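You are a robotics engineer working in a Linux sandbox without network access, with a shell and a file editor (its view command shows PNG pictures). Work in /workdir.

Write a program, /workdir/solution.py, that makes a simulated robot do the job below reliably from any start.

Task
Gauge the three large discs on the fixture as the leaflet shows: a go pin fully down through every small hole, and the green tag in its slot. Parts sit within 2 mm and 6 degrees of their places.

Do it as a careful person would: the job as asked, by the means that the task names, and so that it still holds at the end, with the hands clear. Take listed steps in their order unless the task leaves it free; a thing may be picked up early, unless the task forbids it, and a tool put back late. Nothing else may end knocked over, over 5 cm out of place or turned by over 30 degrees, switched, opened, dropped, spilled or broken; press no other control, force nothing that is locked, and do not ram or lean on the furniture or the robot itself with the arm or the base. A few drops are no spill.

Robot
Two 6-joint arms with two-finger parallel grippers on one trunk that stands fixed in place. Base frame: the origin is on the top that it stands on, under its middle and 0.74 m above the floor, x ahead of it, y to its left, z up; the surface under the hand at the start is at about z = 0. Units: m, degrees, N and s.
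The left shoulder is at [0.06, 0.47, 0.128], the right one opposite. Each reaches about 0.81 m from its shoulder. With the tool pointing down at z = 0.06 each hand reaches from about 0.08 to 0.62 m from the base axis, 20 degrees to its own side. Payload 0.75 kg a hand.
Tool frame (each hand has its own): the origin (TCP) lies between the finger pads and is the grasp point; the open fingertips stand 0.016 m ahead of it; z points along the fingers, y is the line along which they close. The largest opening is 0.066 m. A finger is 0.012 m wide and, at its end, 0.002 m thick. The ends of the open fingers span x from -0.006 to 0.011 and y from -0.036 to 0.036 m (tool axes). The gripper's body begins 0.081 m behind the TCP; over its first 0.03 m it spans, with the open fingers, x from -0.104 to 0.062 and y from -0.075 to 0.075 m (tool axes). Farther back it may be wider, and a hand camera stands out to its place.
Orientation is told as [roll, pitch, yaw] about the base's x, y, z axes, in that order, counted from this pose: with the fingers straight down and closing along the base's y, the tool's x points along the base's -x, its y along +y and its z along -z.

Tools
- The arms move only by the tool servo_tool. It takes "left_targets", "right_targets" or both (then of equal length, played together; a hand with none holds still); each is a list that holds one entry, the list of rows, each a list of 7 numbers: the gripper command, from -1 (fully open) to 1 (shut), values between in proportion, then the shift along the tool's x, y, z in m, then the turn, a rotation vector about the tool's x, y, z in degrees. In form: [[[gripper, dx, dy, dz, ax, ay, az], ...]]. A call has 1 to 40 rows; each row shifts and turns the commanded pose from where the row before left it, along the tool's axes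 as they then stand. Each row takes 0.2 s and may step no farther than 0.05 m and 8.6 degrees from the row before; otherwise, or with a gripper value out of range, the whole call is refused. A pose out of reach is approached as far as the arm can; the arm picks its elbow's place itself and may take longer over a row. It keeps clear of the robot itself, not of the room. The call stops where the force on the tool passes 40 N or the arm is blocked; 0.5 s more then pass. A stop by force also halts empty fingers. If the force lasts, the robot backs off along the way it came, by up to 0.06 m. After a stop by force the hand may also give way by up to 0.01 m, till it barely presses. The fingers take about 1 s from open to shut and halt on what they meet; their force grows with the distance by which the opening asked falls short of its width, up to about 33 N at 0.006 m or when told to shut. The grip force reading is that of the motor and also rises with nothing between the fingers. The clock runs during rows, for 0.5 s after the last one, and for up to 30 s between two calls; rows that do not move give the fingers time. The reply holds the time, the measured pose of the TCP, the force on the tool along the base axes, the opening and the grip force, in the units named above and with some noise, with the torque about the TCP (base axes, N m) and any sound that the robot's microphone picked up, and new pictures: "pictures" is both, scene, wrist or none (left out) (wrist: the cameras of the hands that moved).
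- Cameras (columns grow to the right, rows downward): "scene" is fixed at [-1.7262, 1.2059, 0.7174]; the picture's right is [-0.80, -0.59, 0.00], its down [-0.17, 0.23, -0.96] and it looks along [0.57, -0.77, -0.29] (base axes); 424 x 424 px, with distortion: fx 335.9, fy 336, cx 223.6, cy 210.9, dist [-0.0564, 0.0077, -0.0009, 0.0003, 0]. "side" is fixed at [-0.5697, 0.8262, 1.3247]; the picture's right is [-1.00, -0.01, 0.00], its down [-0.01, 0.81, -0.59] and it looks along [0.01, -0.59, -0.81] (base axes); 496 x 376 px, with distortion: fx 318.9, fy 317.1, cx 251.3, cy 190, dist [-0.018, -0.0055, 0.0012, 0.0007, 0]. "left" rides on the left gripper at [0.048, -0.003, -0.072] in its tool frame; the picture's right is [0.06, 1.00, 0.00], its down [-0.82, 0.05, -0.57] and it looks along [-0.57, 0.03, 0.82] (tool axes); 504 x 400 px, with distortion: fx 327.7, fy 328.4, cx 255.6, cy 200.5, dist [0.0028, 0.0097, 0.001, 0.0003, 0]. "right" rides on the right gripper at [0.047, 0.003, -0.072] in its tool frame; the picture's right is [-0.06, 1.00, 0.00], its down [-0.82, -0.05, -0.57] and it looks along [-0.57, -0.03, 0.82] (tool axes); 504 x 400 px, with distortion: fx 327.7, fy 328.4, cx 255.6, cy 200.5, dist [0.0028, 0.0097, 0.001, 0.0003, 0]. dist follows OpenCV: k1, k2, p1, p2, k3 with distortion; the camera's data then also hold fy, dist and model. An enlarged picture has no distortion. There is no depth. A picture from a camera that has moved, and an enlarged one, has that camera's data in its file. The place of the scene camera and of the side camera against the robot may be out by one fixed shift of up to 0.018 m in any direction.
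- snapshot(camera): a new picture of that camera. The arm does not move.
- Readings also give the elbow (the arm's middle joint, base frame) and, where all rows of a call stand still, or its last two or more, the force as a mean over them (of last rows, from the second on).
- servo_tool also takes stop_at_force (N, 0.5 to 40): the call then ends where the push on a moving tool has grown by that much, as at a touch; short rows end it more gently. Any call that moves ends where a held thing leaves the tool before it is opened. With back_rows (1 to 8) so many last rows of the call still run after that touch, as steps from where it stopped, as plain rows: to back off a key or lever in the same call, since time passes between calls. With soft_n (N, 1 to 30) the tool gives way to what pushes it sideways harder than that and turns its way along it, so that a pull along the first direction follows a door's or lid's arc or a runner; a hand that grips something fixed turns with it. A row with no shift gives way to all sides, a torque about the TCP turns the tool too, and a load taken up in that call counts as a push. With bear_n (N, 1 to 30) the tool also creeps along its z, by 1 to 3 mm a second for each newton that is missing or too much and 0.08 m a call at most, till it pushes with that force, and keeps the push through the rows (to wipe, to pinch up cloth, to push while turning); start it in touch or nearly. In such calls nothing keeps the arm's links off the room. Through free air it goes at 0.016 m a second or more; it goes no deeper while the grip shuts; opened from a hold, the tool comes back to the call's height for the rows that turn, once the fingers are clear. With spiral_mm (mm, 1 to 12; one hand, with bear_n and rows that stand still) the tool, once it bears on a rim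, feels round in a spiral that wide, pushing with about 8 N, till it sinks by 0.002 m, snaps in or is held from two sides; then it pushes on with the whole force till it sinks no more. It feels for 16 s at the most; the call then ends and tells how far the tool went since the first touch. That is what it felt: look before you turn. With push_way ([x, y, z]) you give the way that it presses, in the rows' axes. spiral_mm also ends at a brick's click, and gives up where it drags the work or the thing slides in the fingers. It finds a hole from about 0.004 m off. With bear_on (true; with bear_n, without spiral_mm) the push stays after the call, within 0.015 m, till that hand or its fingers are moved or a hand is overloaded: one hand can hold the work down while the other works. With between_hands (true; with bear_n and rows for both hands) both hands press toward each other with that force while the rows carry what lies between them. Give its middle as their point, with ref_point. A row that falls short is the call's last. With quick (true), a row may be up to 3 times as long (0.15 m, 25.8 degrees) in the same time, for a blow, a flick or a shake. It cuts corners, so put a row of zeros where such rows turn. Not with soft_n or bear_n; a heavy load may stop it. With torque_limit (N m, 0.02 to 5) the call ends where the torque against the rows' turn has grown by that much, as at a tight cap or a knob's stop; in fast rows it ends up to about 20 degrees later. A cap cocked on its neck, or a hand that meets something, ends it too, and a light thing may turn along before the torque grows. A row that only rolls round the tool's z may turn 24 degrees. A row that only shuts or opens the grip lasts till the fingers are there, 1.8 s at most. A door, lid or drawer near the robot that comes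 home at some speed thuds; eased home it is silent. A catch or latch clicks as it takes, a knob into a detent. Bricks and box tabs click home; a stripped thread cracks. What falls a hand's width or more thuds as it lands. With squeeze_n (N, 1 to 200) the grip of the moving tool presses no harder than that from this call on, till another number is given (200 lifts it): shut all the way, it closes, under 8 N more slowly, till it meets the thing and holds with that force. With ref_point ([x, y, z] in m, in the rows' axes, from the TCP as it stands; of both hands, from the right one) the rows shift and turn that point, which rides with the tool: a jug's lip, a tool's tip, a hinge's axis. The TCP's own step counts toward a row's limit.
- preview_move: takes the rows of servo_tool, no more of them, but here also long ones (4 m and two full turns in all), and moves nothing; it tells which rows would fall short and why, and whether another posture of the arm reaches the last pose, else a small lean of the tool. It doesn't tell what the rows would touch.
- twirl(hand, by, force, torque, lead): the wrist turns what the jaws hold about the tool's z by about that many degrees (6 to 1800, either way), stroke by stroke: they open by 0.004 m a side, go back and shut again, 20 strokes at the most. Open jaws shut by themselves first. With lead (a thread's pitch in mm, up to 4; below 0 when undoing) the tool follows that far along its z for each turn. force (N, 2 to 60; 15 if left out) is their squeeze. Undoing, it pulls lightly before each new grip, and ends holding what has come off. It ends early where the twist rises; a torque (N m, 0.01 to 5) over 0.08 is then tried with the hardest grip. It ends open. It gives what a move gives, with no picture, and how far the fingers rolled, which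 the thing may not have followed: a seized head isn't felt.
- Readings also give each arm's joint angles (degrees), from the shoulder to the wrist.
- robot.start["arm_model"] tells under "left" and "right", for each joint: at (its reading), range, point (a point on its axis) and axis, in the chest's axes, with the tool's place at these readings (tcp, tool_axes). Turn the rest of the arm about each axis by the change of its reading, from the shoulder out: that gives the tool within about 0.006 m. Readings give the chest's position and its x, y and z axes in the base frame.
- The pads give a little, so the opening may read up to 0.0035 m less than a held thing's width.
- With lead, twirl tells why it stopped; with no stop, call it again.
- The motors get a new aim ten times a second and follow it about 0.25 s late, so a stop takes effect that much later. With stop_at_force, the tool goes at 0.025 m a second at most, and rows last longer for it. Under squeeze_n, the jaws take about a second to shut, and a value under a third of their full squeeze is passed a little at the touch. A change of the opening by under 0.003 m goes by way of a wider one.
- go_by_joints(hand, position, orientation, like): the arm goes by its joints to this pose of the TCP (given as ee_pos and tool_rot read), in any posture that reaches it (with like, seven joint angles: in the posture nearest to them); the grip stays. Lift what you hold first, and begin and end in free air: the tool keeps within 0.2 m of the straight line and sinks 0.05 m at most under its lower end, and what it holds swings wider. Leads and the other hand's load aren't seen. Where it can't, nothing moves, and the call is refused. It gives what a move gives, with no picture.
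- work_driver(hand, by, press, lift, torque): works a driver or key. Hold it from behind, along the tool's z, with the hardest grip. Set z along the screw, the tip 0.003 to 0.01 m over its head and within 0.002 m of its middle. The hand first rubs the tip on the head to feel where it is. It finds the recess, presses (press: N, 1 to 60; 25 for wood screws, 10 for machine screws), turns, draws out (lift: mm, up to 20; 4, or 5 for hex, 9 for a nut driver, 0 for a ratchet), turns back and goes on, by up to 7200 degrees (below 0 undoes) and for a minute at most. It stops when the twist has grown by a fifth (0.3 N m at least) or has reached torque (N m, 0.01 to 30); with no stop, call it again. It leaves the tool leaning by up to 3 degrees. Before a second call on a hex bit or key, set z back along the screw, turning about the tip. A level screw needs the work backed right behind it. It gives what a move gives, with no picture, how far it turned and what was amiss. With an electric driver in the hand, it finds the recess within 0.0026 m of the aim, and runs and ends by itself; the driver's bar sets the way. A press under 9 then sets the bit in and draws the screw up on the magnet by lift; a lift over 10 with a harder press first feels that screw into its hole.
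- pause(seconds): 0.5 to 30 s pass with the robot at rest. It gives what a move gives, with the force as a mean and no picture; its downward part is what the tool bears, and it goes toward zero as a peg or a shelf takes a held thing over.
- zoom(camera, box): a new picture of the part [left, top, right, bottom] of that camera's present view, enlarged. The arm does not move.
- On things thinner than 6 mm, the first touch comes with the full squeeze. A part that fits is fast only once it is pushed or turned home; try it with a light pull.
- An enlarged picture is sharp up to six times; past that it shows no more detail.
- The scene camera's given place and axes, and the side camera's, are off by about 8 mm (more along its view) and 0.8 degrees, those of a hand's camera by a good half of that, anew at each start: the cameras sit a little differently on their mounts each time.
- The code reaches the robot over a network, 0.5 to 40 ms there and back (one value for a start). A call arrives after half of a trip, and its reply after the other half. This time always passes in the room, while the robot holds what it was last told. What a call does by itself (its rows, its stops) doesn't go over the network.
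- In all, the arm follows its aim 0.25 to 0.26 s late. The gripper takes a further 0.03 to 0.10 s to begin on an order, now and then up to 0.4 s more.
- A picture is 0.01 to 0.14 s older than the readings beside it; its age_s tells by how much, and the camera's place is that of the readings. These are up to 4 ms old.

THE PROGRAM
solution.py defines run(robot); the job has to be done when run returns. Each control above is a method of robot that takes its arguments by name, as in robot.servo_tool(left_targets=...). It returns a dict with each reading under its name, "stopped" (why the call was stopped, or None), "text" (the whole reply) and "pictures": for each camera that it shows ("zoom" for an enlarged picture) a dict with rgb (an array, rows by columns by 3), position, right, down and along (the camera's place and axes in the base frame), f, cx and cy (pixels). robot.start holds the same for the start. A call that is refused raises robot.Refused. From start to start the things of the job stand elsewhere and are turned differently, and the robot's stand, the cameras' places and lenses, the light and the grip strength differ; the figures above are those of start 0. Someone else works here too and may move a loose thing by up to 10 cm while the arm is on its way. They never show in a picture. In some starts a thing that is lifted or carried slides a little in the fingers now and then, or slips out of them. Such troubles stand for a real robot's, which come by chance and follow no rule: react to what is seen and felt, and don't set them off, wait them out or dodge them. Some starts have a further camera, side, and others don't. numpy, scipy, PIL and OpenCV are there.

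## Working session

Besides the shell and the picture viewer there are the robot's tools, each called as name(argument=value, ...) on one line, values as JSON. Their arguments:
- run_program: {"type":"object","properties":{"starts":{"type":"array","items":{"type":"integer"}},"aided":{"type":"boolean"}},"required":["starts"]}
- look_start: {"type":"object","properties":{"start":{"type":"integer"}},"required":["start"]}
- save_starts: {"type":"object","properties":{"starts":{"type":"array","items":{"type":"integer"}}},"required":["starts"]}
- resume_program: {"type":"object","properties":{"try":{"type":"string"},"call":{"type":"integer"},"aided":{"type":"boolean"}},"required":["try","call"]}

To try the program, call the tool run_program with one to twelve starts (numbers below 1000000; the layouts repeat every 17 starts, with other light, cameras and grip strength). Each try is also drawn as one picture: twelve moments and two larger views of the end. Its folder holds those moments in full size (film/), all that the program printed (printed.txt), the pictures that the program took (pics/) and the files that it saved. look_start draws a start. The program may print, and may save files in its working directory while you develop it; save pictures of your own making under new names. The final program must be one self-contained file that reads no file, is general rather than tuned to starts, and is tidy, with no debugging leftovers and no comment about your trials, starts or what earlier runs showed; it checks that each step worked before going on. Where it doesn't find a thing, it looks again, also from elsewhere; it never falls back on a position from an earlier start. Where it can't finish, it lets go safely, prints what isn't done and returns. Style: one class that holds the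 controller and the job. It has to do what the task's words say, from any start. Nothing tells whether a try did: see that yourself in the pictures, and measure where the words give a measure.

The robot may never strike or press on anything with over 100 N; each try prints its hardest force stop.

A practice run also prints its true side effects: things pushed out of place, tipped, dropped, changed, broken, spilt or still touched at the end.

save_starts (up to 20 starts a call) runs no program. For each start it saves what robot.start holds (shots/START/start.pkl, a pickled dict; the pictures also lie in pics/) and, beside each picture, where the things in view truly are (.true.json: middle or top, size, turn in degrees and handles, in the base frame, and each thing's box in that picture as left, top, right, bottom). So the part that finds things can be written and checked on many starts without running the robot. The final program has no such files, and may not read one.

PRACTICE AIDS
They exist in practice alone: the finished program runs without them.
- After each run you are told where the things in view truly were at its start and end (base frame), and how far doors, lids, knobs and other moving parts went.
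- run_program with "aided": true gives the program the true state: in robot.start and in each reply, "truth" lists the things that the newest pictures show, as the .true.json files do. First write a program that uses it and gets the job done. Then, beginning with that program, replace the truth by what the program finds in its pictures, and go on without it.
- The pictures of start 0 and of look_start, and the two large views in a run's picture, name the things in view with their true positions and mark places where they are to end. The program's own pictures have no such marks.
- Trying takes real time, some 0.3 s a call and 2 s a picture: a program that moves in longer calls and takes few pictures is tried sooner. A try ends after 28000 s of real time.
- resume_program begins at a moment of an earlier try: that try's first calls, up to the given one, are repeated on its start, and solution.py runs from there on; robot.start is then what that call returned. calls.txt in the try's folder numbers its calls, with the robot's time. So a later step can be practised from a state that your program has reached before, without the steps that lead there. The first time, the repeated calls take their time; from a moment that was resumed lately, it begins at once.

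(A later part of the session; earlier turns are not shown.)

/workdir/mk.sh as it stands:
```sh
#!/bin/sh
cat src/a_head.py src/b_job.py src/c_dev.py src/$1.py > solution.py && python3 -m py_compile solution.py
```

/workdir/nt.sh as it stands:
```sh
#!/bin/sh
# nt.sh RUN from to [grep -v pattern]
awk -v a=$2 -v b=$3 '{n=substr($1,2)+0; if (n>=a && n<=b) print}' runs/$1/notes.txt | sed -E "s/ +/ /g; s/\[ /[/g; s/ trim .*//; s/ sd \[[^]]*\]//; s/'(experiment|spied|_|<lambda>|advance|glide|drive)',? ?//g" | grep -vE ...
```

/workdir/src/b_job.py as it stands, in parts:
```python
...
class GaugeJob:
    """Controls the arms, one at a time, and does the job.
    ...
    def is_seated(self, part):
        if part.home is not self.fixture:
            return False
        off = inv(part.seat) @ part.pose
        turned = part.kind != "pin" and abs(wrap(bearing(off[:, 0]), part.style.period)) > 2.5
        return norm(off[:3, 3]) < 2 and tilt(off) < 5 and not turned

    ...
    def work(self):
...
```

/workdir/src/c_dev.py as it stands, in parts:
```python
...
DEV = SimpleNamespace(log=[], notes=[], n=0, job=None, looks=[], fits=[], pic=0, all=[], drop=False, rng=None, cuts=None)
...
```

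```bash
cd /workdir && W=170 ./nt.sh 044_start2006 0 99 "see |settle|SEARCH|stray 1 " | head -40; cat > src/e17.py <<'E'


DROPS = ("pin 1", "pin 2", "tag 1")
MOST_TRIES = 32


def experiment(self):
    dropped = set()
    old = GaugeJob.put
    def put(self, part):
        if part.name in DROPS and part.name not in dropped:
            dropped.add(part.name); DEV.drop = True
        return old(self, part)
    GaugeJob.put = put
    GaugeJob.unseated = lambda self: [p for p in self.parts[:3] + self.parts[-1:] if not self.is_seated(p)]
    self.work()
    print("tries", [p.tries for p in self.parts if p.tries])
E
./mk.sh e17
```

```text
[0 p0] ===== pin 2 from None t 218.8
[2 p1] stray 466 0.63 [195.4 -84.1 17.9] tilt 89 way -134
[5 p3] stray 902 0.73 [195.6 -83.6 23. ] tilt 89 way -133
[5 p3] PLAN left pin cost 13.61 lean 55.0 heading -130.82 q [94. 54. 58. -58. 81. -5.] strain 0.18 gap -5.55
[5 p3] PLAN left pin cost 13.48 lean -65.81 heading -42.48 q [79. 36. 75. -13. 53. 43.] strain 0.01 gap -0.54
[5 p3] PLAN right pin cost 12.76 lean 55.0 heading -132.33 q [88. 14. 121. -56. 43. -103.] strain 0.01 gap -4.13
[5 p3] PLAN right pin cost 13.31 lean 119.05 heading -222.83 q [60. 19. 106. 26. 55. -92.] strain 0.0 gap -0.11
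[5 p3] ===== pin 2 from fixture t 227.4
[5 p3] PLAN right pin cost 12.76 lean 55.0 heading -132.33 q [88. 14. 121. -56. 43. -103.] strain 0.01 gap -4.13
[24 p7] ease (1.8 -0.0 37.6 F2) (1.7 -0.2 33.2 F5) (1.1 -1.4 29.0 F5) (-0.2 -0.6 24.4 F4) (-0.0 0.6 19.6 F3) (-0.4 -0.3 16.1 F3) (-0.7 1.1 12.7 F6) (-1.3 2.9 9.3 F7) (-1.
[25 p7] fingers 0 10.1 31.8
[29 p9] ease (0.0 0.0 -13.0 F9) (5.0 0.3 -3.7 F-7) (4.9 -0.8 0.7 F-7)
[29 p9] ===== pin 2 from right t 269.6
[32 p11] held pin 55 null 118 12 3.17 best 118 12 3.17 moved [0.1 0. 0.1 0.3 0.1 -0.4] foot [29. -0.3 33.6] w 10.5
[39 p13] held pin 55 null 113 17 0.83 best 113 17 0.83 moved [-0. 0. -0.1 0.1 1.1 -0.1] foot [29.4 -0.1 32.9] w 10.5
[56 p13] ease (0.5 -1.7 24.6 F1) (-1.1 -1.0 23.5 F3) (-1.1 -1.0 18.5 F3) (-1.0 -0.1 16.8 F3) (-0.9 -0.2 12.6 F3) (-0.3 0.5 10.0 F4) (-0.0 0.5 6.5 F3) (-0.0 1.1 4.9 F4) (-
[57 p13] fingers 20.0 20.3 0.1
[59 p13] ease (-0.0 0.0 -26.0 F0) (0.1 2.5 -6.4 F-6) (-0.0 1.5 1.8 F-6)
[61 p14] measure pin 2 True 42 [0.98 0.81 0.72 0.55] 0.98 [0. 0.2 -0.2 -0.5 0.3 80. ]
```

run_program(starts=[2000,2001,2002,2003,2004,2005,2006,2007,2008,2009,2010,2011], aided=true)

```text
start 2000: the program ran to its end; ended at 794 s after 520 calls; force stops 0; side effects: none; picture: runs/047_start2000/film.png
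truly, at the start (base frame, m): gauged tag middle [0.217, 0.283, 0.041], turned -92.0 degrees; leaflet middle [0.404, 0.073, 0.133], turned -91.0 degrees; gauge fixture middle [0.158, -0.01, 0.02], turned -90.0 degrees; disc stand middle [0.178, 0.322, 0.016], turned -92.0 degrees
truly, at the end (base frame, m): gauged tag middle [0.168, -0.123, 0.048], turned -90.0 degrees; go pin middle [0.049, -0.26, 0.023], turned 93.0 degrees; go pin middle [0.063, -0.273, 0.03], turned -78.0 degrees; go pin middle [0.175, -0.335, 0.006], turned -129.0 degrees; go pin middle [0.099, -0.272, 0.03], turned -91.0 degrees; disc stand middle [0.179, 0.322, 0.016], turned -92.0 degrees; pin rack middle [0.063, -0.272, 0.009], turned -91.0 degrees; leaflet middle [0.406, 0.081, 0.133], turned -93.0 degrees; ring gear middle [0.228, 0.78, 0.009], turned -98.0 degrees; ring gear middle [0.128, 0.78, 0.009], turned -84.0 degrees; gauge fixture middle [0.158, -0.01, 0.02], turned -90.0 degrees
Done: three discs, nine pins and the tag are seated.
tries [3, 5, 5, 30]
calls 520 pictures 144 time 793.8

start 2001: the program ran to its end; ended at 1296 s after 763 calls; force stops 0; side effects: none; picture: runs/047_start2001/film.png
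truly, at the start (base frame, m): gauged tag middle [0.074, 0.2, 0.041], turned -123.0 degrees; large flange disc middle [0.01, 0.239, 0.027], turned -8.0 degrees; pin rack middle [0.128, -0.314, 0.009], turned -82.0 degrees; ring gear middle [0.228, 0.73, 0.009], turned -98.0 degrees; gauge fixture middle [0.158, -0.06, 0.02], turned -90.0 degrees; ring gear middle [0.128, 0.73, 0.009], turned -84.0 degrees; leaflet middle [0.414, 0.053, 0.133], turned -99.0 degrees
truly, at the end (base frame, m): gauged tag middle [0.384, -0.337, 0.001], turned -44.0 degrees; large flange disc middle [0.01, 0.239, 0.027], turned -8.0 degrees; go pin middle [0.174, 0.05, 0.044], turned -101.0 degrees; go pin middle [0.129, -0.314, 0.03], turned -81.0 degrees; go pin middle [0.351, -0.442, 0.006], turned -45.0 degrees; large flange disc middle [0.158, 0.05, 0.035], turned -121.0 degrees; go pin middle [0.15, 0.064, 0.044], turned -95.0 degrees; go pin middle [0.163, -0.309, 0.03], turned -82.0 degrees; go pin middle [0.168, -0.344, 0.03], turned -82.0 degrees; pin rack middle [0.127, -0.314, 0.009], turned -82.0 degrees; disc stand middle [0.061, 0.254, 0.016], turned -123.0 degrees; ring gear middle [0.228, 0.73, 0.009], turned -98.0 degrees; ring gear middle [0.128, 0.73, 0.009], turned -84.0 degrees; gauge fixture middle [0.158, -0.06, 0.02], turned -90.0 degrees; leaflet middle [0.42, 0.05, 0.133], turned -97.0 degrees
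Stopped: tag 1 could not be seated. Not done: tag 1.
tries [3, 5, 25, 32]
calls 763 pictures 223 time 1296.0

start 2002: the program ran to its end; ended at 711 s after 436 calls; force stops 0; side effects: none; picture: runs/047_start2002/film.png
truly, at the start (base frame, m): gauged tag middle [0.23, 0.218, 0.041], turned -84.0 degrees; large flange disc middle [0.147, 0.287, 0.027], turned -32.0 degrees; go pin middle [0.251, -0.322, 0.03], turned -94.0 degrees; large flange disc middle [0.156, 0.208, 0.027], turned 31.0 degrees; go pin middle [0.287, -0.325, 0.03], turned -94.0 degrees; large flange disc middle [0.222, 0.295, 0.027], turned -76.0 degrees; go pin middle [0.323, -0.328, 0.03], turned -94.0 degrees; gauge fixture middle [0.258, -0.06, 0.02], turned -90.0 degrees; leaflet middle [0.478, 0.038, 0.133], turned -102.0 degrees; pin rack middle [0.285, -0.361, 0.009], turned -94.0 degrees; disc stand middle [0.187, 0.251, 0.016], turned -84.0 degrees
truly, at the end (base frame, m): gauged tag middle [0.268, -0.173, 0.048], turned 90.0 degrees; large flange disc middle [0.147, 0.287, 0.027], turned -32.0 degrees; go pin middle [0.251, -0.323, 0.03], turned -95.0 degrees; go pin middle [0.422, -0.45, 0.006], turned -45.0 degrees; go pin middle [0.245, -0.394, 0.03], turned -85.0 degrees; large flange disc middle [0.156, 0.208, 0.027], turned 31.0 degrees; go pin middle [0.287, -0.326, 0.03], turned -95.0 degrees; go pin middle [0.284, -0.362, 0.03], turned -95.0 degrees; go pin middle [0.281, -0.397, 0.03], turned -94.0 degrees; large flange disc middle [0.258, 0.05, 0.035], turned -120.0 degrees; go pin middle [0.25, 0.063, 0.044], turned 17.0 degrees; go pin middle [0.274, 0.05, 0.044], turned 32.0 degrees; go pin middle [0.317, -0.4, 0.03], turned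 -94.0 degrees; pin rack middle [0.284, -0.362, 0.009], turned -95.0 degrees; disc stand middle [0.187, 0.251, 0.016], turned -84.0 degrees; gearbox cover middle [0.233, 0.585, 0.008], turned -86.0 degrees
Done: three discs, nine pins and the tag are seated.
tries [5, 7, 13, 8]
calls 436 pictures 116 time 711.0

start 2003: the program ran to its end; ended at 751 s after 483 calls; force stops 0; side effects: none; picture: runs/047_start2003/film.png
truly, at the start (base frame, m): gauged tag middle [0.256, 0.317, 0.041], turned -99.0 degrees; large flange disc middle [0.193, 0.405, 0.027], turned -47.0 degrees; large flange disc middle [0.181, 0.326, 0.027], turned 16.0 degrees; large flange disc middle [0.268, 0.394, 0.027], turned -91.0 degrees; go pin middle [0.3, -0.219, 0.03], turned -95.0 degrees; go pin middle [0.297, -0.255, 0.03], turned -95.0 degrees; go pin middle [0.293, -0.29, 0.03], turned -95.0 degrees; leaflet middle [0.437, 0.062, 0.133], turned -88.0 degrees; pin rack middle [0.261, -0.251, 0.009], turned -95.0 degrees; gauge fixture middle [0.158, 0.04, 0.02], turned -90.0 degrees; disc stand middle [0.222, 0.36, 0.016], turned -99.0 degrees
truly, at the end (base frame, m): gauged tag middle [0.168, -0.074, 0.048], turned -90.0 degrees; large flange disc middle [0.193, 0.405, 0.027], turned -47.0 degrees; go pin middle [0.228, -0.212, 0.03], turned -95.0 degrees; go pin middle [0.225, -0.248, 0.03], turned -95.0 degrees; go pin middle [0.308, -0.411, 0.006], turned -75.0 degrees; large flange disc middle [0.181, 0.326, 0.027], turned 16.0 degrees; go pin middle [0.247, -0.265, 0.023], turned -9.0 degrees; large flange disc middle [0.158, 0.15, 0.035], turned -121.0 degrees; go pin middle [0.297, -0.255, 0.03], turned -95.0 degrees; go pin middle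 [0.293, -0.29, 0.03], turned -95.0 degrees; disc stand middle [0.222, 0.36, 0.016], turned -99.0 degrees; pin rack middle [0.261, -0.251, 0.009], turned -95.0 degrees; thumb nut middle [0.228, 0.655, 0.008], turned -90.0 degrees; gearbox cover middle [0.133, 0.685, 0.008], turned -86.0 degrees; gauge fixture middle [0.158, 0.04, 0.02], turned -90.0 degrees; leaflet middle [0.437, 0.062, 0.133], turned -88.0 degrees
Done: three discs, nine pins and the tag are seated.
tries [3, 9, 5, 17]
calls 483 pictures 114 time 750.9

start 2004: the program ran to its end; ended at 848 s after 494 calls; force stops 0; side effects: none; picture: runs/047_start2004/film.png
truly, at the start (base frame, m): gauged tag middle [0.232, 0.272, 0.041], turned -86.0 degrees; large flange disc middle [0.151, 0.345, 0.027], turned -34.0 degrees; large flange disc middle [0.157, 0.265, 0.027], turned 29.0 degrees; large flange disc middle [0.226, 0.35, 0.027], turned -78.0 degrees; leaflet middle [0.461, -0.048, 0.133], turned -80.0 degrees; gauge fixture middle [0.258, -0.01, 0.02], turned -90.0 degrees; disc stand middle [0.189, 0.307, 0.016], turned -86.0 degrees; pin rack middle [0.152, -0.237, 0.009], turned -92.0 degrees
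truly, at the end (base frame, m): gauged tag middle [0.393, -0.433, 0.025], turned 89.0 degrees; large flange disc middle [0.151, 0.345, 0.027], turned -34.0 degrees; go pin middle [0.13, -0.243, 0.023], turned -170.0 degrees; large flange disc middle [0.157, 0.265, 0.027], turned 29.0 degrees; go pin middle [0.152, -0.237, 0.03], turned -91.0 degrees; go pin middle [0.171, -0.138, 0.006], turned 7.0 degrees; large flange disc middle [0.258, 0.1, 0.035], turned -119.0 degrees; go pin middle [0.188, -0.238, 0.03], turned -91.0 degrees; go pin middle [0.187, -0.273, 0.03], turned -92.0 degrees; disc stand middle [0.189, 0.307, 0.016], turned -86.0 degrees; pin rack middle [0.152, -0.237, 0.009], turned -91.0 degrees; gearbox cover middle [0.233, 0.635, 0.008], turned -86.0 degrees; ring gear middle [0.228, 0.78, 0.009], turned -84.0 degrees; ring gear middle [0.328, 0.78, 0.009], turned -98.0 degrees; gauge fixture middle [0.258, -0.01, 0.02], turned -90.0 degrees
Stopped: tag 1 could not be seated. Not done: tag 1.
tries [3, 5, 6, 32]
calls 494 pictures 154 time 848.3

start 2005: the program ran to its end; ended at 678 s after 438 calls; force stops 1, the hardest at 44 N; side effects: gauging leaflet is still touched; picture: runs/047_start2005/film.png
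truly, at the start (base frame, m): gauged tag middle [0.111, 0.266, 0.041], turned -67.0 degrees; large flange disc middle [0.012, 0.309, 0.027], turned -15.0 degrees; large flange disc middle [0.042, 0.235, 0.027], turned 48.0 degrees; large flange disc middle [0.081, 0.338, 0.027], turned -59.0 degrees; leaflet middle [0.396, -0.018, 0.133], turned -99.0 degrees; pin rack middle [0.089, -0.273, 0.009], turned -116.0 degrees; gearbox cover middle [0.083, 0.635, 0.008], turned -86.0 degrees; ring gear middle [0.178, 0.78, 0.009], turned -98.0 degrees; disc stand middle [0.059, 0.285, 0.016], turned -67.0 degrees
truly, at the end (base frame, m): gauged tag middle [0.225, -0.439, 0.001], turned 90.0 degrees; large flange disc middle [0.012, 0.309, 0.027], turned -15.0 degrees; large flange disc middle [0.043, 0.235, 0.027], turned 48.0 degrees; go pin middle [0.091, -0.273, 0.03], turned -117.0 degrees; large flange disc middle [0.108, 0.1, 0.035], turned -1.0 degrees; go pin middle [0.138, -0.257, 0.03], turned -116.0 degrees; go pin middle [0.122, -0.289, 0.03], turned -116.0 degrees; go pin middle [0.113, -0.374, 0.006], turned -76.0 degrees; pin rack middle [0.09, -0.273, 0.009], turned -116.0 degrees; disc stand middle [0.059, 0.285, 0.016], turned -67.0 degrees; gearbox cover middle [0.083, 0.635, 0.008], turned -86.0 degrees; leaflet middle [0.144, 0.112, 0.121], turned -108.0 degrees; ring gear middle [0.178, 0.78, 0.009], turned -98.0 degrees; ring gear middle [0.078, 0.78, 0.009], turned -84.0 degrees
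Stopped: the fixture was not found. Not done: tag 1.
tries [4, 5, 5, 17]
calls 438 pictures 113 time 678.4

start 2006: the program ran to its end; ended at 553 s after 363 calls; force stops 0; side effects: none; picture: runs/047_start2006/film.png
truly, at the start (base frame, m): gauged tag middle [0.199, 0.208, 0.041], turned -102.0 degrees; large flange disc middle [0.142, 0.3, 0.027], turned -50.0 degrees; go pin middle [0.218, -0.299, 0.03], turned -124.0 degrees; go pin middle [0.197, -0.328, 0.03], turned -124.0 degrees; go pin middle [0.177, -0.358, 0.03], turned -124.0 degrees; large flange disc middle [0.125, 0.221, 0.027], turned 13.0 degrees; go pin middle [0.247, -0.319, 0.03], turned -124.0 degrees; go pin middle [0.227, -0.349, 0.03], turned -124.0 degrees; go pin middle [0.207, -0.378, 0.03], turned -124.0 degrees; large flange disc middle [0.215, 0.284, 0.027], turned -94.0 degrees; go pin middle [0.277, -0.339, 0.03], turned -124.0 degrees; go pin middle [0.257, -0.369, 0.03], turned -124.0 degrees; go pin middle [0.236, -0.399, 0.03], turned -124.0 degrees; thumb nut middle [0.278, 0.555, 0.008], turned -90.0 degrees; gearbox cover middle [0.183, 0.585, 0.008], turned -86.0 degrees; leaflet middle [0.463, -0.185, 0.133], turned -92.0 degrees
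truly, at the end (base frame, m): gauged tag middle [0.218, -0.174, 0.048], turned 90.0 degrees; large flange disc middle [0.142, 0.3, 0.027], turned -50.0 degrees; go pin middle [0.219, -0.298, 0.03], turned -125.0 degrees; go pin middle [0.198, -0.328, 0.03], turned -125.0 degrees; go pin middle [0.2, 0.064, 0.044], turned 33.0 degrees; large flange disc middle [0.125, 0.221, 0.027], turned 13.0 degrees; go pin middle [0.248, -0.319, 0.03], turned -125.0 degrees; go pin middle [0.228, -0.348, 0.03], turned -125.0 degrees; go pin middle [0.224, 0.05, 0.044], turned -151.0 degrees; large flange disc middle [0.208, 0.05, 0.035], turned -120.0 degrees; go pin middle [0.278, -0.339, 0.03], turned -125.0 degrees; go pin middle [0.257, -0.369, 0.03], turned -125.0 degrees; go pin middle [0.237, -0.398, 0.03], turned -125.0 degrees; pin rack middle [0.228, -0.348, 0.009], turned -125.0 degrees; disc stand middle [0.168, 0.253, 0.016], turned -102.0 degrees; thumb nut middle [0.278, 0.555, 0.008], turned -90.0 degrees
Done: three discs, nine pins and the tag are seated.
tries [3, 8, 5, 8]
calls 363 pictures 101 time 552.7

start 2007: the program ran to its end; ended at 433 s after 301 calls; force stops 0; side effects: none; picture: runs/047_start2007/film.png
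truly, at the start (base frame, m): gauged tag middle [0.31, 0.251, 0.041], turned -76.0 degrees; large flange disc middle [0.219, 0.308, 0.027], turned -24.0 degrees; go pin middle [0.248, -0.256, 0.03], turned -68.0 degrees; go pin middle [0.261, -0.289, 0.03], turned -68.0 degrees; go pin middle [0.275, -0.323, 0.03], turned -68.0 degrees; large flange disc middle [0.238, 0.231, 0.027], turned 39.0 degrees; go pin middle [0.282, -0.242, 0.03], turned -68.0 degrees; go pin middle [0.295, -0.276, 0.03], turned -68.0 degrees; go pin middle [0.308, -0.309, 0.03], turned -68.0 degrees; large flange disc middle [0.291, 0.327, 0.027], turned -68.0 degrees; go pin middle [0.315, -0.229, 0.03], turned -68.0 degrees; go pin middle [0.328, -0.263, 0.03], turned -68.0 degrees; go pin middle [0.342, -0.296, 0.03], turned -68.0 degrees; leaflet middle [0.513, -0.001, 0.133], turned -95.0 degrees; gauge fixture middle [0.258, -0.01, 0.02], turned -90.0 degrees; pin rack middle [0.295, -0.276, 0.009], turned -68.0 degrees
truly, at the end (base frame, m): gauged tag middle [0.268, -0.124, 0.048], turned -90.0 degrees; large flange disc middle [0.219, 0.31, 0.027], turned -26.0 degrees; go pin middle [0.248, -0.256, 0.03], turned -69.0 degrees; go pin middle [0.266, -0.274, 0.023], turned 116.0 degrees; large flange disc middle [0.235, 0.232, 0.027], turned 37.0 degrees; go pin middle [0.282, -0.242, 0.03], turned -68.0 degrees; go pin middle [0.295, -0.276, 0.03], turned -69.0 degrees; go pin middle [0.308, -0.309, 0.03], turned -68.0 degrees; large flange disc middle [0.258, 0.1, 0.035], turned -120.0 degrees; go pin middle [0.328, -0.263, 0.03], turned -68.0 degrees; go pin middle [0.342, -0.296, 0.03], turned -68.0 degrees; disc stand middle [0.261, 0.278, 0.016], turned -79.0 degrees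; pin rack middle [0.295, -0.276, 0.009], turned -68.0 degrees; gearbox cover middle [0.233, 0.635, 0.008], turned -86.0 degrees; ring gear middle [0.228, 0.78, 0.009], turned -84.0 degrees; ring gear middle [0.328, 0.78, 0.009], turned -98.0 degrees
Done: three discs, nine pins and the tag are seated.
tries [3, 5, 5, 9]
calls 301 pictures 81 time 433.2

start 2008: the program ran to its end; ended at 925 s after 575 calls; force stops 0; side effects: none; picture: runs/047_start2008/film.png
truly, at the start (base frame, m): gauged tag middle [0.338, 0.274, 0.041], turned -80.0 degrees; large flange disc middle [0.25, 0.338, 0.027], turned -28.0 degrees; large flange disc middle [0.265, 0.259, 0.027], turned 35.0 degrees; large flange disc middle [0.324, 0.351, 0.027], turned -72.0 degrees; pin rack middle [0.206, -0.269, 0.009], turned -98.0 degrees; gauge fixture middle [0.308, -0.01, 0.02], turned -90.0 degrees; leaflet middle [0.564, 0.083, 0.133], turned -92.0 degrees; disc stand middle [0.292, 0.305, 0.016], turned -80.0 degrees
truly, at the end (base frame, m): gauged tag middle [0.295, 0.273, 0.024], turned -153.0 degrees; large flange disc middle [0.251, 0.337, 0.027], turned -28.0 degrees; go pin middle [0.176, -0.228, 0.03], turned -99.0 degrees; go pin middle [0.17, -0.263, 0.03], turned -98.0 degrees; go pin middle [0.184, -0.262, 0.023], turned 163.0 degrees; large flange disc middle [0.265, 0.258, 0.027], turned 35.0 degrees; go pin middle [0.324, 0.1, 0.044], turned -2.0 degrees; go pin middle [0.206, -0.269, 0.03], turned -98.0 degrees; go pin middle [0.374, -0.399, 0.006], turned -76.0 degrees; large flange disc middle [0.308, 0.1, 0.035], turned -121.0 degrees; go pin middle [0.3, 0.114, 0.044], turned -100.0 degrees; go pin middle [0.242, -0.274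, 0.03], turned -98.0 degrees; go pin middle [0.236, -0.31, 0.03], turned -98.0 degrees; disc stand middle [0.292, 0.304, 0.016], turned -80.0 degrees; pin rack middle [0.206, -0.269, 0.009], turned -98.0 degrees; gearbox cover middle [0.283, 0.635, 0.008], turned -86.0 degrees
Stopped: tag 1 could not be seated. Not done: tag 1.
tries [3, 5, 8, 32]
calls 575 pictures 163 time 924.7

start 2009: the program ran to its end; ended at 879 s after 530 calls; force stops 0; side effects: none; picture: runs/047_start2009/film.png
truly, at the start (base frame, m): gauged tag middle [0.259, 0.241, 0.041], turned -84.0 degrees; large flange disc middle [0.177, 0.311, 0.027], turned -32.0 degrees; go pin middle [0.296, -0.275, 0.03], turned -99.0 degrees; go pin middle [0.291, -0.311, 0.03], turned -99.0 degrees; go pin middle [0.285, -0.346, 0.03], turned -99.0 degrees; go pin middle [0.332, -0.281, 0.03], turned -99.0 degrees; go pin middle [0.326, -0.316, 0.03], turned -99.0 degrees; go pin middle [0.321, -0.352, 0.03], turned -99.0 degrees; large flange disc middle [0.252, 0.318, 0.027], turned -76.0 degrees; go pin middle [0.367, -0.286, 0.03], turned -99.0 degrees; go pin middle [0.362, -0.322, 0.03], turned -99.0 degrees; go pin middle [0.356, -0.357, 0.03], turned -99.0 degrees; leaflet middle [0.489, 0.081, 0.133], turned -80.0 degrees; gauge fixture middle [0.258, -0.01, 0.02], turned -90.0 degrees; pin rack middle [0.326, -0.316, 0.009], turned -99.0 degrees; disc stand middle [0.216, 0.274, 0.016], turned -84.0 degrees
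truly, at the end (base frame, m): gauged tag middle [0.268, -0.133, 0.057], turned -90.0 degrees; large flange disc middle [0.177, 0.311, 0.027], turned -32.0 degrees; go pin middle [0.297, -0.275, 0.03], turned -99.0 degrees; go pin middle [0.291, -0.31, 0.03], turned -110.0 degrees; go pin middle [0.278, -0.346, 0.036], turned -131.0 degrees; go pin middle [0.332, -0.28, 0.03], turned -99.0 degrees; go pin middle [0.327, -0.316, 0.03], turned -99.0 degrees; go pin middle [0.321, -0.351, 0.03], turned -99.0 degrees; large flange disc middle [0.258, 0.1, 0.035], turned -120.0 degrees; go pin middle [0.357, -0.357, 0.03], turned -99.0 degrees; disc stand middle [0.216, 0.274, 0.016], turned -84.0 degrees; pin rack middle [0.327, -0.316, 0.009], turned -99.0 degrees; thumb nut middle [0.328, 0.605, 0.008], turned -90.0 degrees; gearbox cover middle [0.233, 0.635, 0.008], turned -86.0 degrees; thumb nut middle [0.328, 0.67, 0.008], turned -90.0 degrees; ring gear middle [0.228, 0.78, 0.009], turned -84.0 degrees
Stopped: tag 1 could not be seated. Not done: tag 1.
tries [3, 5, 5, 32]
calls 530 pictures 169 time 879.0

start 2010: the program ran to its end; ended at 923 s after 615 calls; force stops 0; side effects: none; picture: runs/047_start2010/film.png
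truly, at the start (base frame, m): gauged tag middle [0.251, 0.26, 0.041], turned -94.0 degrees; large flange disc middle [0.181, 0.343, 0.027], turned -42.0 degrees; large flange disc middle [0.176, 0.264, 0.027], turned 21.0 degrees; large flange disc middle [0.256, 0.338, 0.027], turned -86.0 degrees; leaflet middle [0.495, 0.11, 0.133], turned -97.0 degrees; gauge fixture middle [0.308, 0.04, 0.02], turned -90.0 degrees; pin rack middle [0.183, -0.244, 0.009], turned -125.0 degrees; disc stand middle [0.214, 0.301, 0.016], turned -94.0 degrees
truly, at the end (base frame, m): gauged tag middle [0.318, -0.073, 0.048], turned -90.0 degrees; large flange disc middle [0.181, 0.343, 0.027], turned -42.0 degrees; go pin middle [0.324, 0.15, 0.044], turned 177.0 degrees; large flange disc middle [0.176, 0.264, 0.027], turned 21.0 degrees; go pin middle [0.204, -0.214, 0.03], turned -125.0 degrees; go pin middle [0.185, -0.243, 0.03], turned -125.0 degrees; go pin middle [0.177, -0.227, 0.023], turned 157.0 degrees; large flange disc middle [0.308, 0.15, 0.035], turned -122.0 degrees; go pin middle [0.233, -0.234, 0.03], turned -125.0 degrees; go pin middle [0.213, -0.264, 0.03], turned -125.0 degrees; go pin middle [0.3, 0.164, 0.044], turned -140.0 degrees; disc stand middle [0.214, 0.301, 0.016], turned -94.0 degrees; pin rack middle [0.183, -0.243, 0.009], turned -125.0 degrees; gearbox cover middle [0.283, 0.685, 0.008], turned -86.0 degrees; thumb nut middle [0.378, 0.655, 0.008], turned -90.0 degrees; thumb nut middle [0.378, 0.72, 0.008], turned -90.0 degrees
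Done: three discs, nine pins and the tag are seated.
tries [3, 7, 5, 29]
calls 615 pictures 161 time 922.8

start 2011: the program ran to its end; ended at 625 s after 382 calls; force stops 0; side effects: none; picture: runs/047_start2011/film.png
truly, at the start (base frame, m): gauged tag middle [0.293, 0.259, 0.041], turned -83.0 degrees; large flange disc middle [0.21, 0.328, 0.027], turned -31.0 degrees; go pin middle [0.303, -0.257, 0.03], turned -99.0 degrees; go pin middle [0.297, -0.292, 0.03], turned -99.0 degrees; go pin middle [0.291, -0.328, 0.03], turned -99.0 degrees; large flange disc middle [0.219, 0.248, 0.027], turned 32.0 degrees; go pin middle [0.338, -0.263, 0.03], turned -99.0 degrees; go pin middle [0.333, -0.298, 0.03], turned -99.0 degrees; go pin middle [0.327, -0.334, 0.03], turned -99.0 degrees; large flange disc middle [0.284, 0.337, 0.027], turned -75.0 degrees; go pin middle [0.374, -0.268, 0.03], turned -99.0 degrees; go pin middle [0.368, -0.304, 0.03], turned -99.0 degrees; go pin middle [0.362, -0.339, 0.03], turned -99.0 degrees; gauge fixture middle [0.308, -0.01, 0.02], turned -90.0 degrees; leaflet middle [0.566, 0.0, 0.133], turned -99.0 degrees; pin rack middle [0.333, -0.298, 0.009], turned -99.0 degrees
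truly, at the end (base frame, m): gauged tag middle [0.318, -0.123, 0.048], turned -90.0 degrees; large flange disc middle [0.209, 0.328, 0.027], turned -31.0 degrees; go pin middle [0.305, -0.255, 0.03], turned -99.0 degrees; go pin middle [0.317, -0.431, 0.006], turned -74.0 degrees; go pin middle [0.274, -0.351, 0.02], turned 21.0 degrees; large flange disc middle [0.219, 0.248, 0.027], turned 32.0 degrees; go pin middle [0.341, -0.261, 0.03], turned -99.0 degrees; go pin middle [0.335, -0.297, 0.03], turned -99.0 degrees; go pin middle [0.329, -0.332, 0.03], turned -99.0 degrees; large flange disc middle [0.308, 0.1, 0.035], turned -119.0 degrees; go pin middle [0.3, 0.114, 0.044], turned -1.0 degrees; go pin middle [0.324, 0.1, 0.044], turned -78.0 degrees; go pin middle [0.365, -0.338, 0.03], turned -99.0 degrees; disc stand middle [0.249, 0.292, 0.016], turned -83.0 degrees; pin rack middle [0.335, -0.297, 0.009], turned -99.0 degrees; gearbox cover middle [0.283, 0.635, 0.008], turned -86.0 degrees
Done: three discs, nine pins and the tag are seated.
tries [3, 5, 11, 5]
calls 382 pictures 83 time 625.1
```

```bash
cd /workdir && n=$(grep "DEV SLIP" runs/047_start2005/notes.txt | tail -1 | sed -E 's/^\[([0-9]+).*/\1/'); W=190 ./nt.sh 047_start2005 $n 99999 "see |settle|SEARCH|ease|stray 1 " | head -70
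```

```text
[217 p54] STOPPED ['work', 'put', 'put', 'insert', 'travel', 'move', ] DEV SLIP in row 3
[218 p54] ===== tag 1 from None t 311.7
[220 p55] stray 2520 0.68 [76.1 277.2 15.3] tilt 105 way -143
[223 p57] stray 1992 0.7 [77.1 276.8 18.3] tilt 106 way -142
[223 p57] PLAN left tag cost 9.41 lean 80.0 heading -143.27 q [106. -2. 139. -20. 64. -24.] strain 0.02 gap 3.59
[223 p57] PLAN right tag cost 105.0 lean -95.0 heading 37.36 q [92. 71. 11. -11. 94. 53.] strain 47.73 gap 5.35
[223 p57] ===== tag 1 from stand t 323.5
[223 p57] PLAN left tag cost 9.41 lean 80.0 heading -143.27 q [106. -2. 139. -20. 64. -24.] strain 0.02 gap 3.59
[240 p61] fingers 0 48.9 23.0
[244 p63] ===== tag 1 from left t 350.6
[244 p63] LAY tag 1 lean 74.98
[251 p63] fingers 66.0 66.0 0.1
[255 p63] LAY done True [217. 127. -0.] tilt 34 way 14
[255 p63] ===== tag 1 from None t 371.6
[257 p64] stray 3432 0.81 [243. 132.8 2.3] tilt 87 way 15
[260 p66] stray 2052 0.78 [240.6 131.2 3.7] tilt 90 way 15
[260 p66] PLAN left tag cost 12.36 lean 135.0 heading 14.51 q [83. 23. 115. -53. 62. 132.] strain 0.01 gap 1.48
[260 p66] PLAN right tag cost 12.7 lean 135.0 heading 16.66 q [85. 58. 47. -47. 65. 84.] strain 0.39 gap 1.48
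[260 p66] ===== tag 1 from fixture t 388.7
[260 p66] PLAN left tag cost 12.36 lean 135.0 heading 14.51 q [83. 23. 115. -53. 62. 132.] strain 0.01 gap 1.48
[276 p70] fingers 0 48.9 23.2
[281 p72] ===== tag 1 from left t 418.1
[281 p72] LAY tag 1 lean 136.02
[288 p72] fingers 66.0 66.0 0.1
[292 p72] LAY done True [145. 154. 20.] tilt 110 way 45
[292 p72] ===== tag 1 from None t 435.1
[294 p73] stray 2812 0.83 [165.1 172.3 3.9] tilt 89 way 46
[297 p75] stray 1368 0.78 [165.8 172.3 4. ] tilt 85 way 46
[297 p75] PLAN left tag cost 10.66 lean -95.0 heading -134.41 q [75. 9. 122. -10. 54. -53.] strain 0.0 gap 2.16
[297 p75] PLAN right tag cost 15.49 lean 110.0 heading 47.52 q [84. 62. 31. -15. 67. 40.] strain 2.19 gap 2.16
[297 p75] ===== tag 1 from fixture t 453.4
[297 p75] PLAN left tag cost 10.66 lean -95.0 heading -134.41 q [75. 9. 122. -10. 54. -53.] strain 0.0 gap 2.16
[311 p79] fingers 0 49.2 22.7
[316 p81] ===== tag 1 from left t 475.2
[316 p81] LAY tag 1 lean -99.72
[326 p81] fingers 66.0 65.4 0.1
[330 p81] LAY done True [146. -91. -2.] tilt 84 way 15
[330 p81] ===== tag 1 from None t 498.8
[332 p82] stray 2164 0.8 [179.2 -81.7 1.2] tilt 89 way 16
[335 p84] stray 1636 0.83 [181.1 -80.1 4.3] tilt 90 way 15
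[335 p84] PLAN left tag cost 11.54 lean -105.0 heading -164.81 q [82. 55. 42. -14. 87. -82.] strain 0.44 gap 1.04
[335 p84] PLAN right tag cost 10.8 lean 120.0 heading 16.57 q [84. 16. 117. -43. 40. 100.] strain 0.02 gap 1.04
[335 p84] ===== tag 1 from fixture t 511.6
[336 p84] PLAN right tag cost 10.8 lean 120.0 heading 16.57 q [84. 16. 117. -43. 40. 100.] strain 0.02 gap 1.04
[353 p88] fingers 0 48.9 22.9
[357 p90] ===== tag 1 from right t 543.0
[357 p90] LAY tag 1 lean 121.14
[365 p90] fingers 66.0 66.0 0.1
[369 p90] LAY done True [304. -430. 20.] tilt 111 way 0
[369 p90] ===== tag 1 from None t 561.9
[371 p91] stray 2376 0.78 [327.4 -431.1 1. ] tilt 90 way 0
[374 p93] stray 2052 0.79 [327.1 -430.4 1.3] tilt 90 way 0
[374 p93] PLAN left tag cost 117.67 lean 85.0 heading -2.17 q [73. 74. 11. 6. 95. 71.] strain 53.53 gap -1.45
[374 p93] PLAN right tag cost 6.61 lean 50.0 heading -0.25 q [6. 27. 105. 3. 88. 6.] strain 0.0 gap -1.45
[374 p93] ===== tag 1 from rack t 573.2
[374 p93] PLAN right tag cost 6.61 lean 50.0 heading -0.25 q [6. 27. 105. 3. 88. 6.] strain 0.0 gap -1.45
[390 p97] fingers 0 48.9 23.1
[395 p99] ===== tag 1 from right t 597.4
[398 p101] held tag SLID 55 null 31 41 6.4 best 62 9 2.01 moved [4.4 0.3 4. 0.5 -2.5 -0. ] foot [27.6 0. 43.4] w 48.9
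[398 p101] TRACK FAILED fixture 10 0.04
[398 p101] FIND fixture
[424 p113] LAY tag 1 lean 47.61
[425 p113] STOPPED ['work', 'stand_clear', 'lay_down', 'travel', 'move', ] stopped in row 11 (right hand): the force on the tool passed its limit at 44 N (the readings are from after the sto
[425 p113] LAY done False [28. 0. 43.] tilt 132 way 180
[425 p113] LAY tag 1 lean 47.61
[433 p113] fingers 66.0 66.0 0.0
[437 p113] LAY done True [188. -440. 1.] tilt 88 way 1
```

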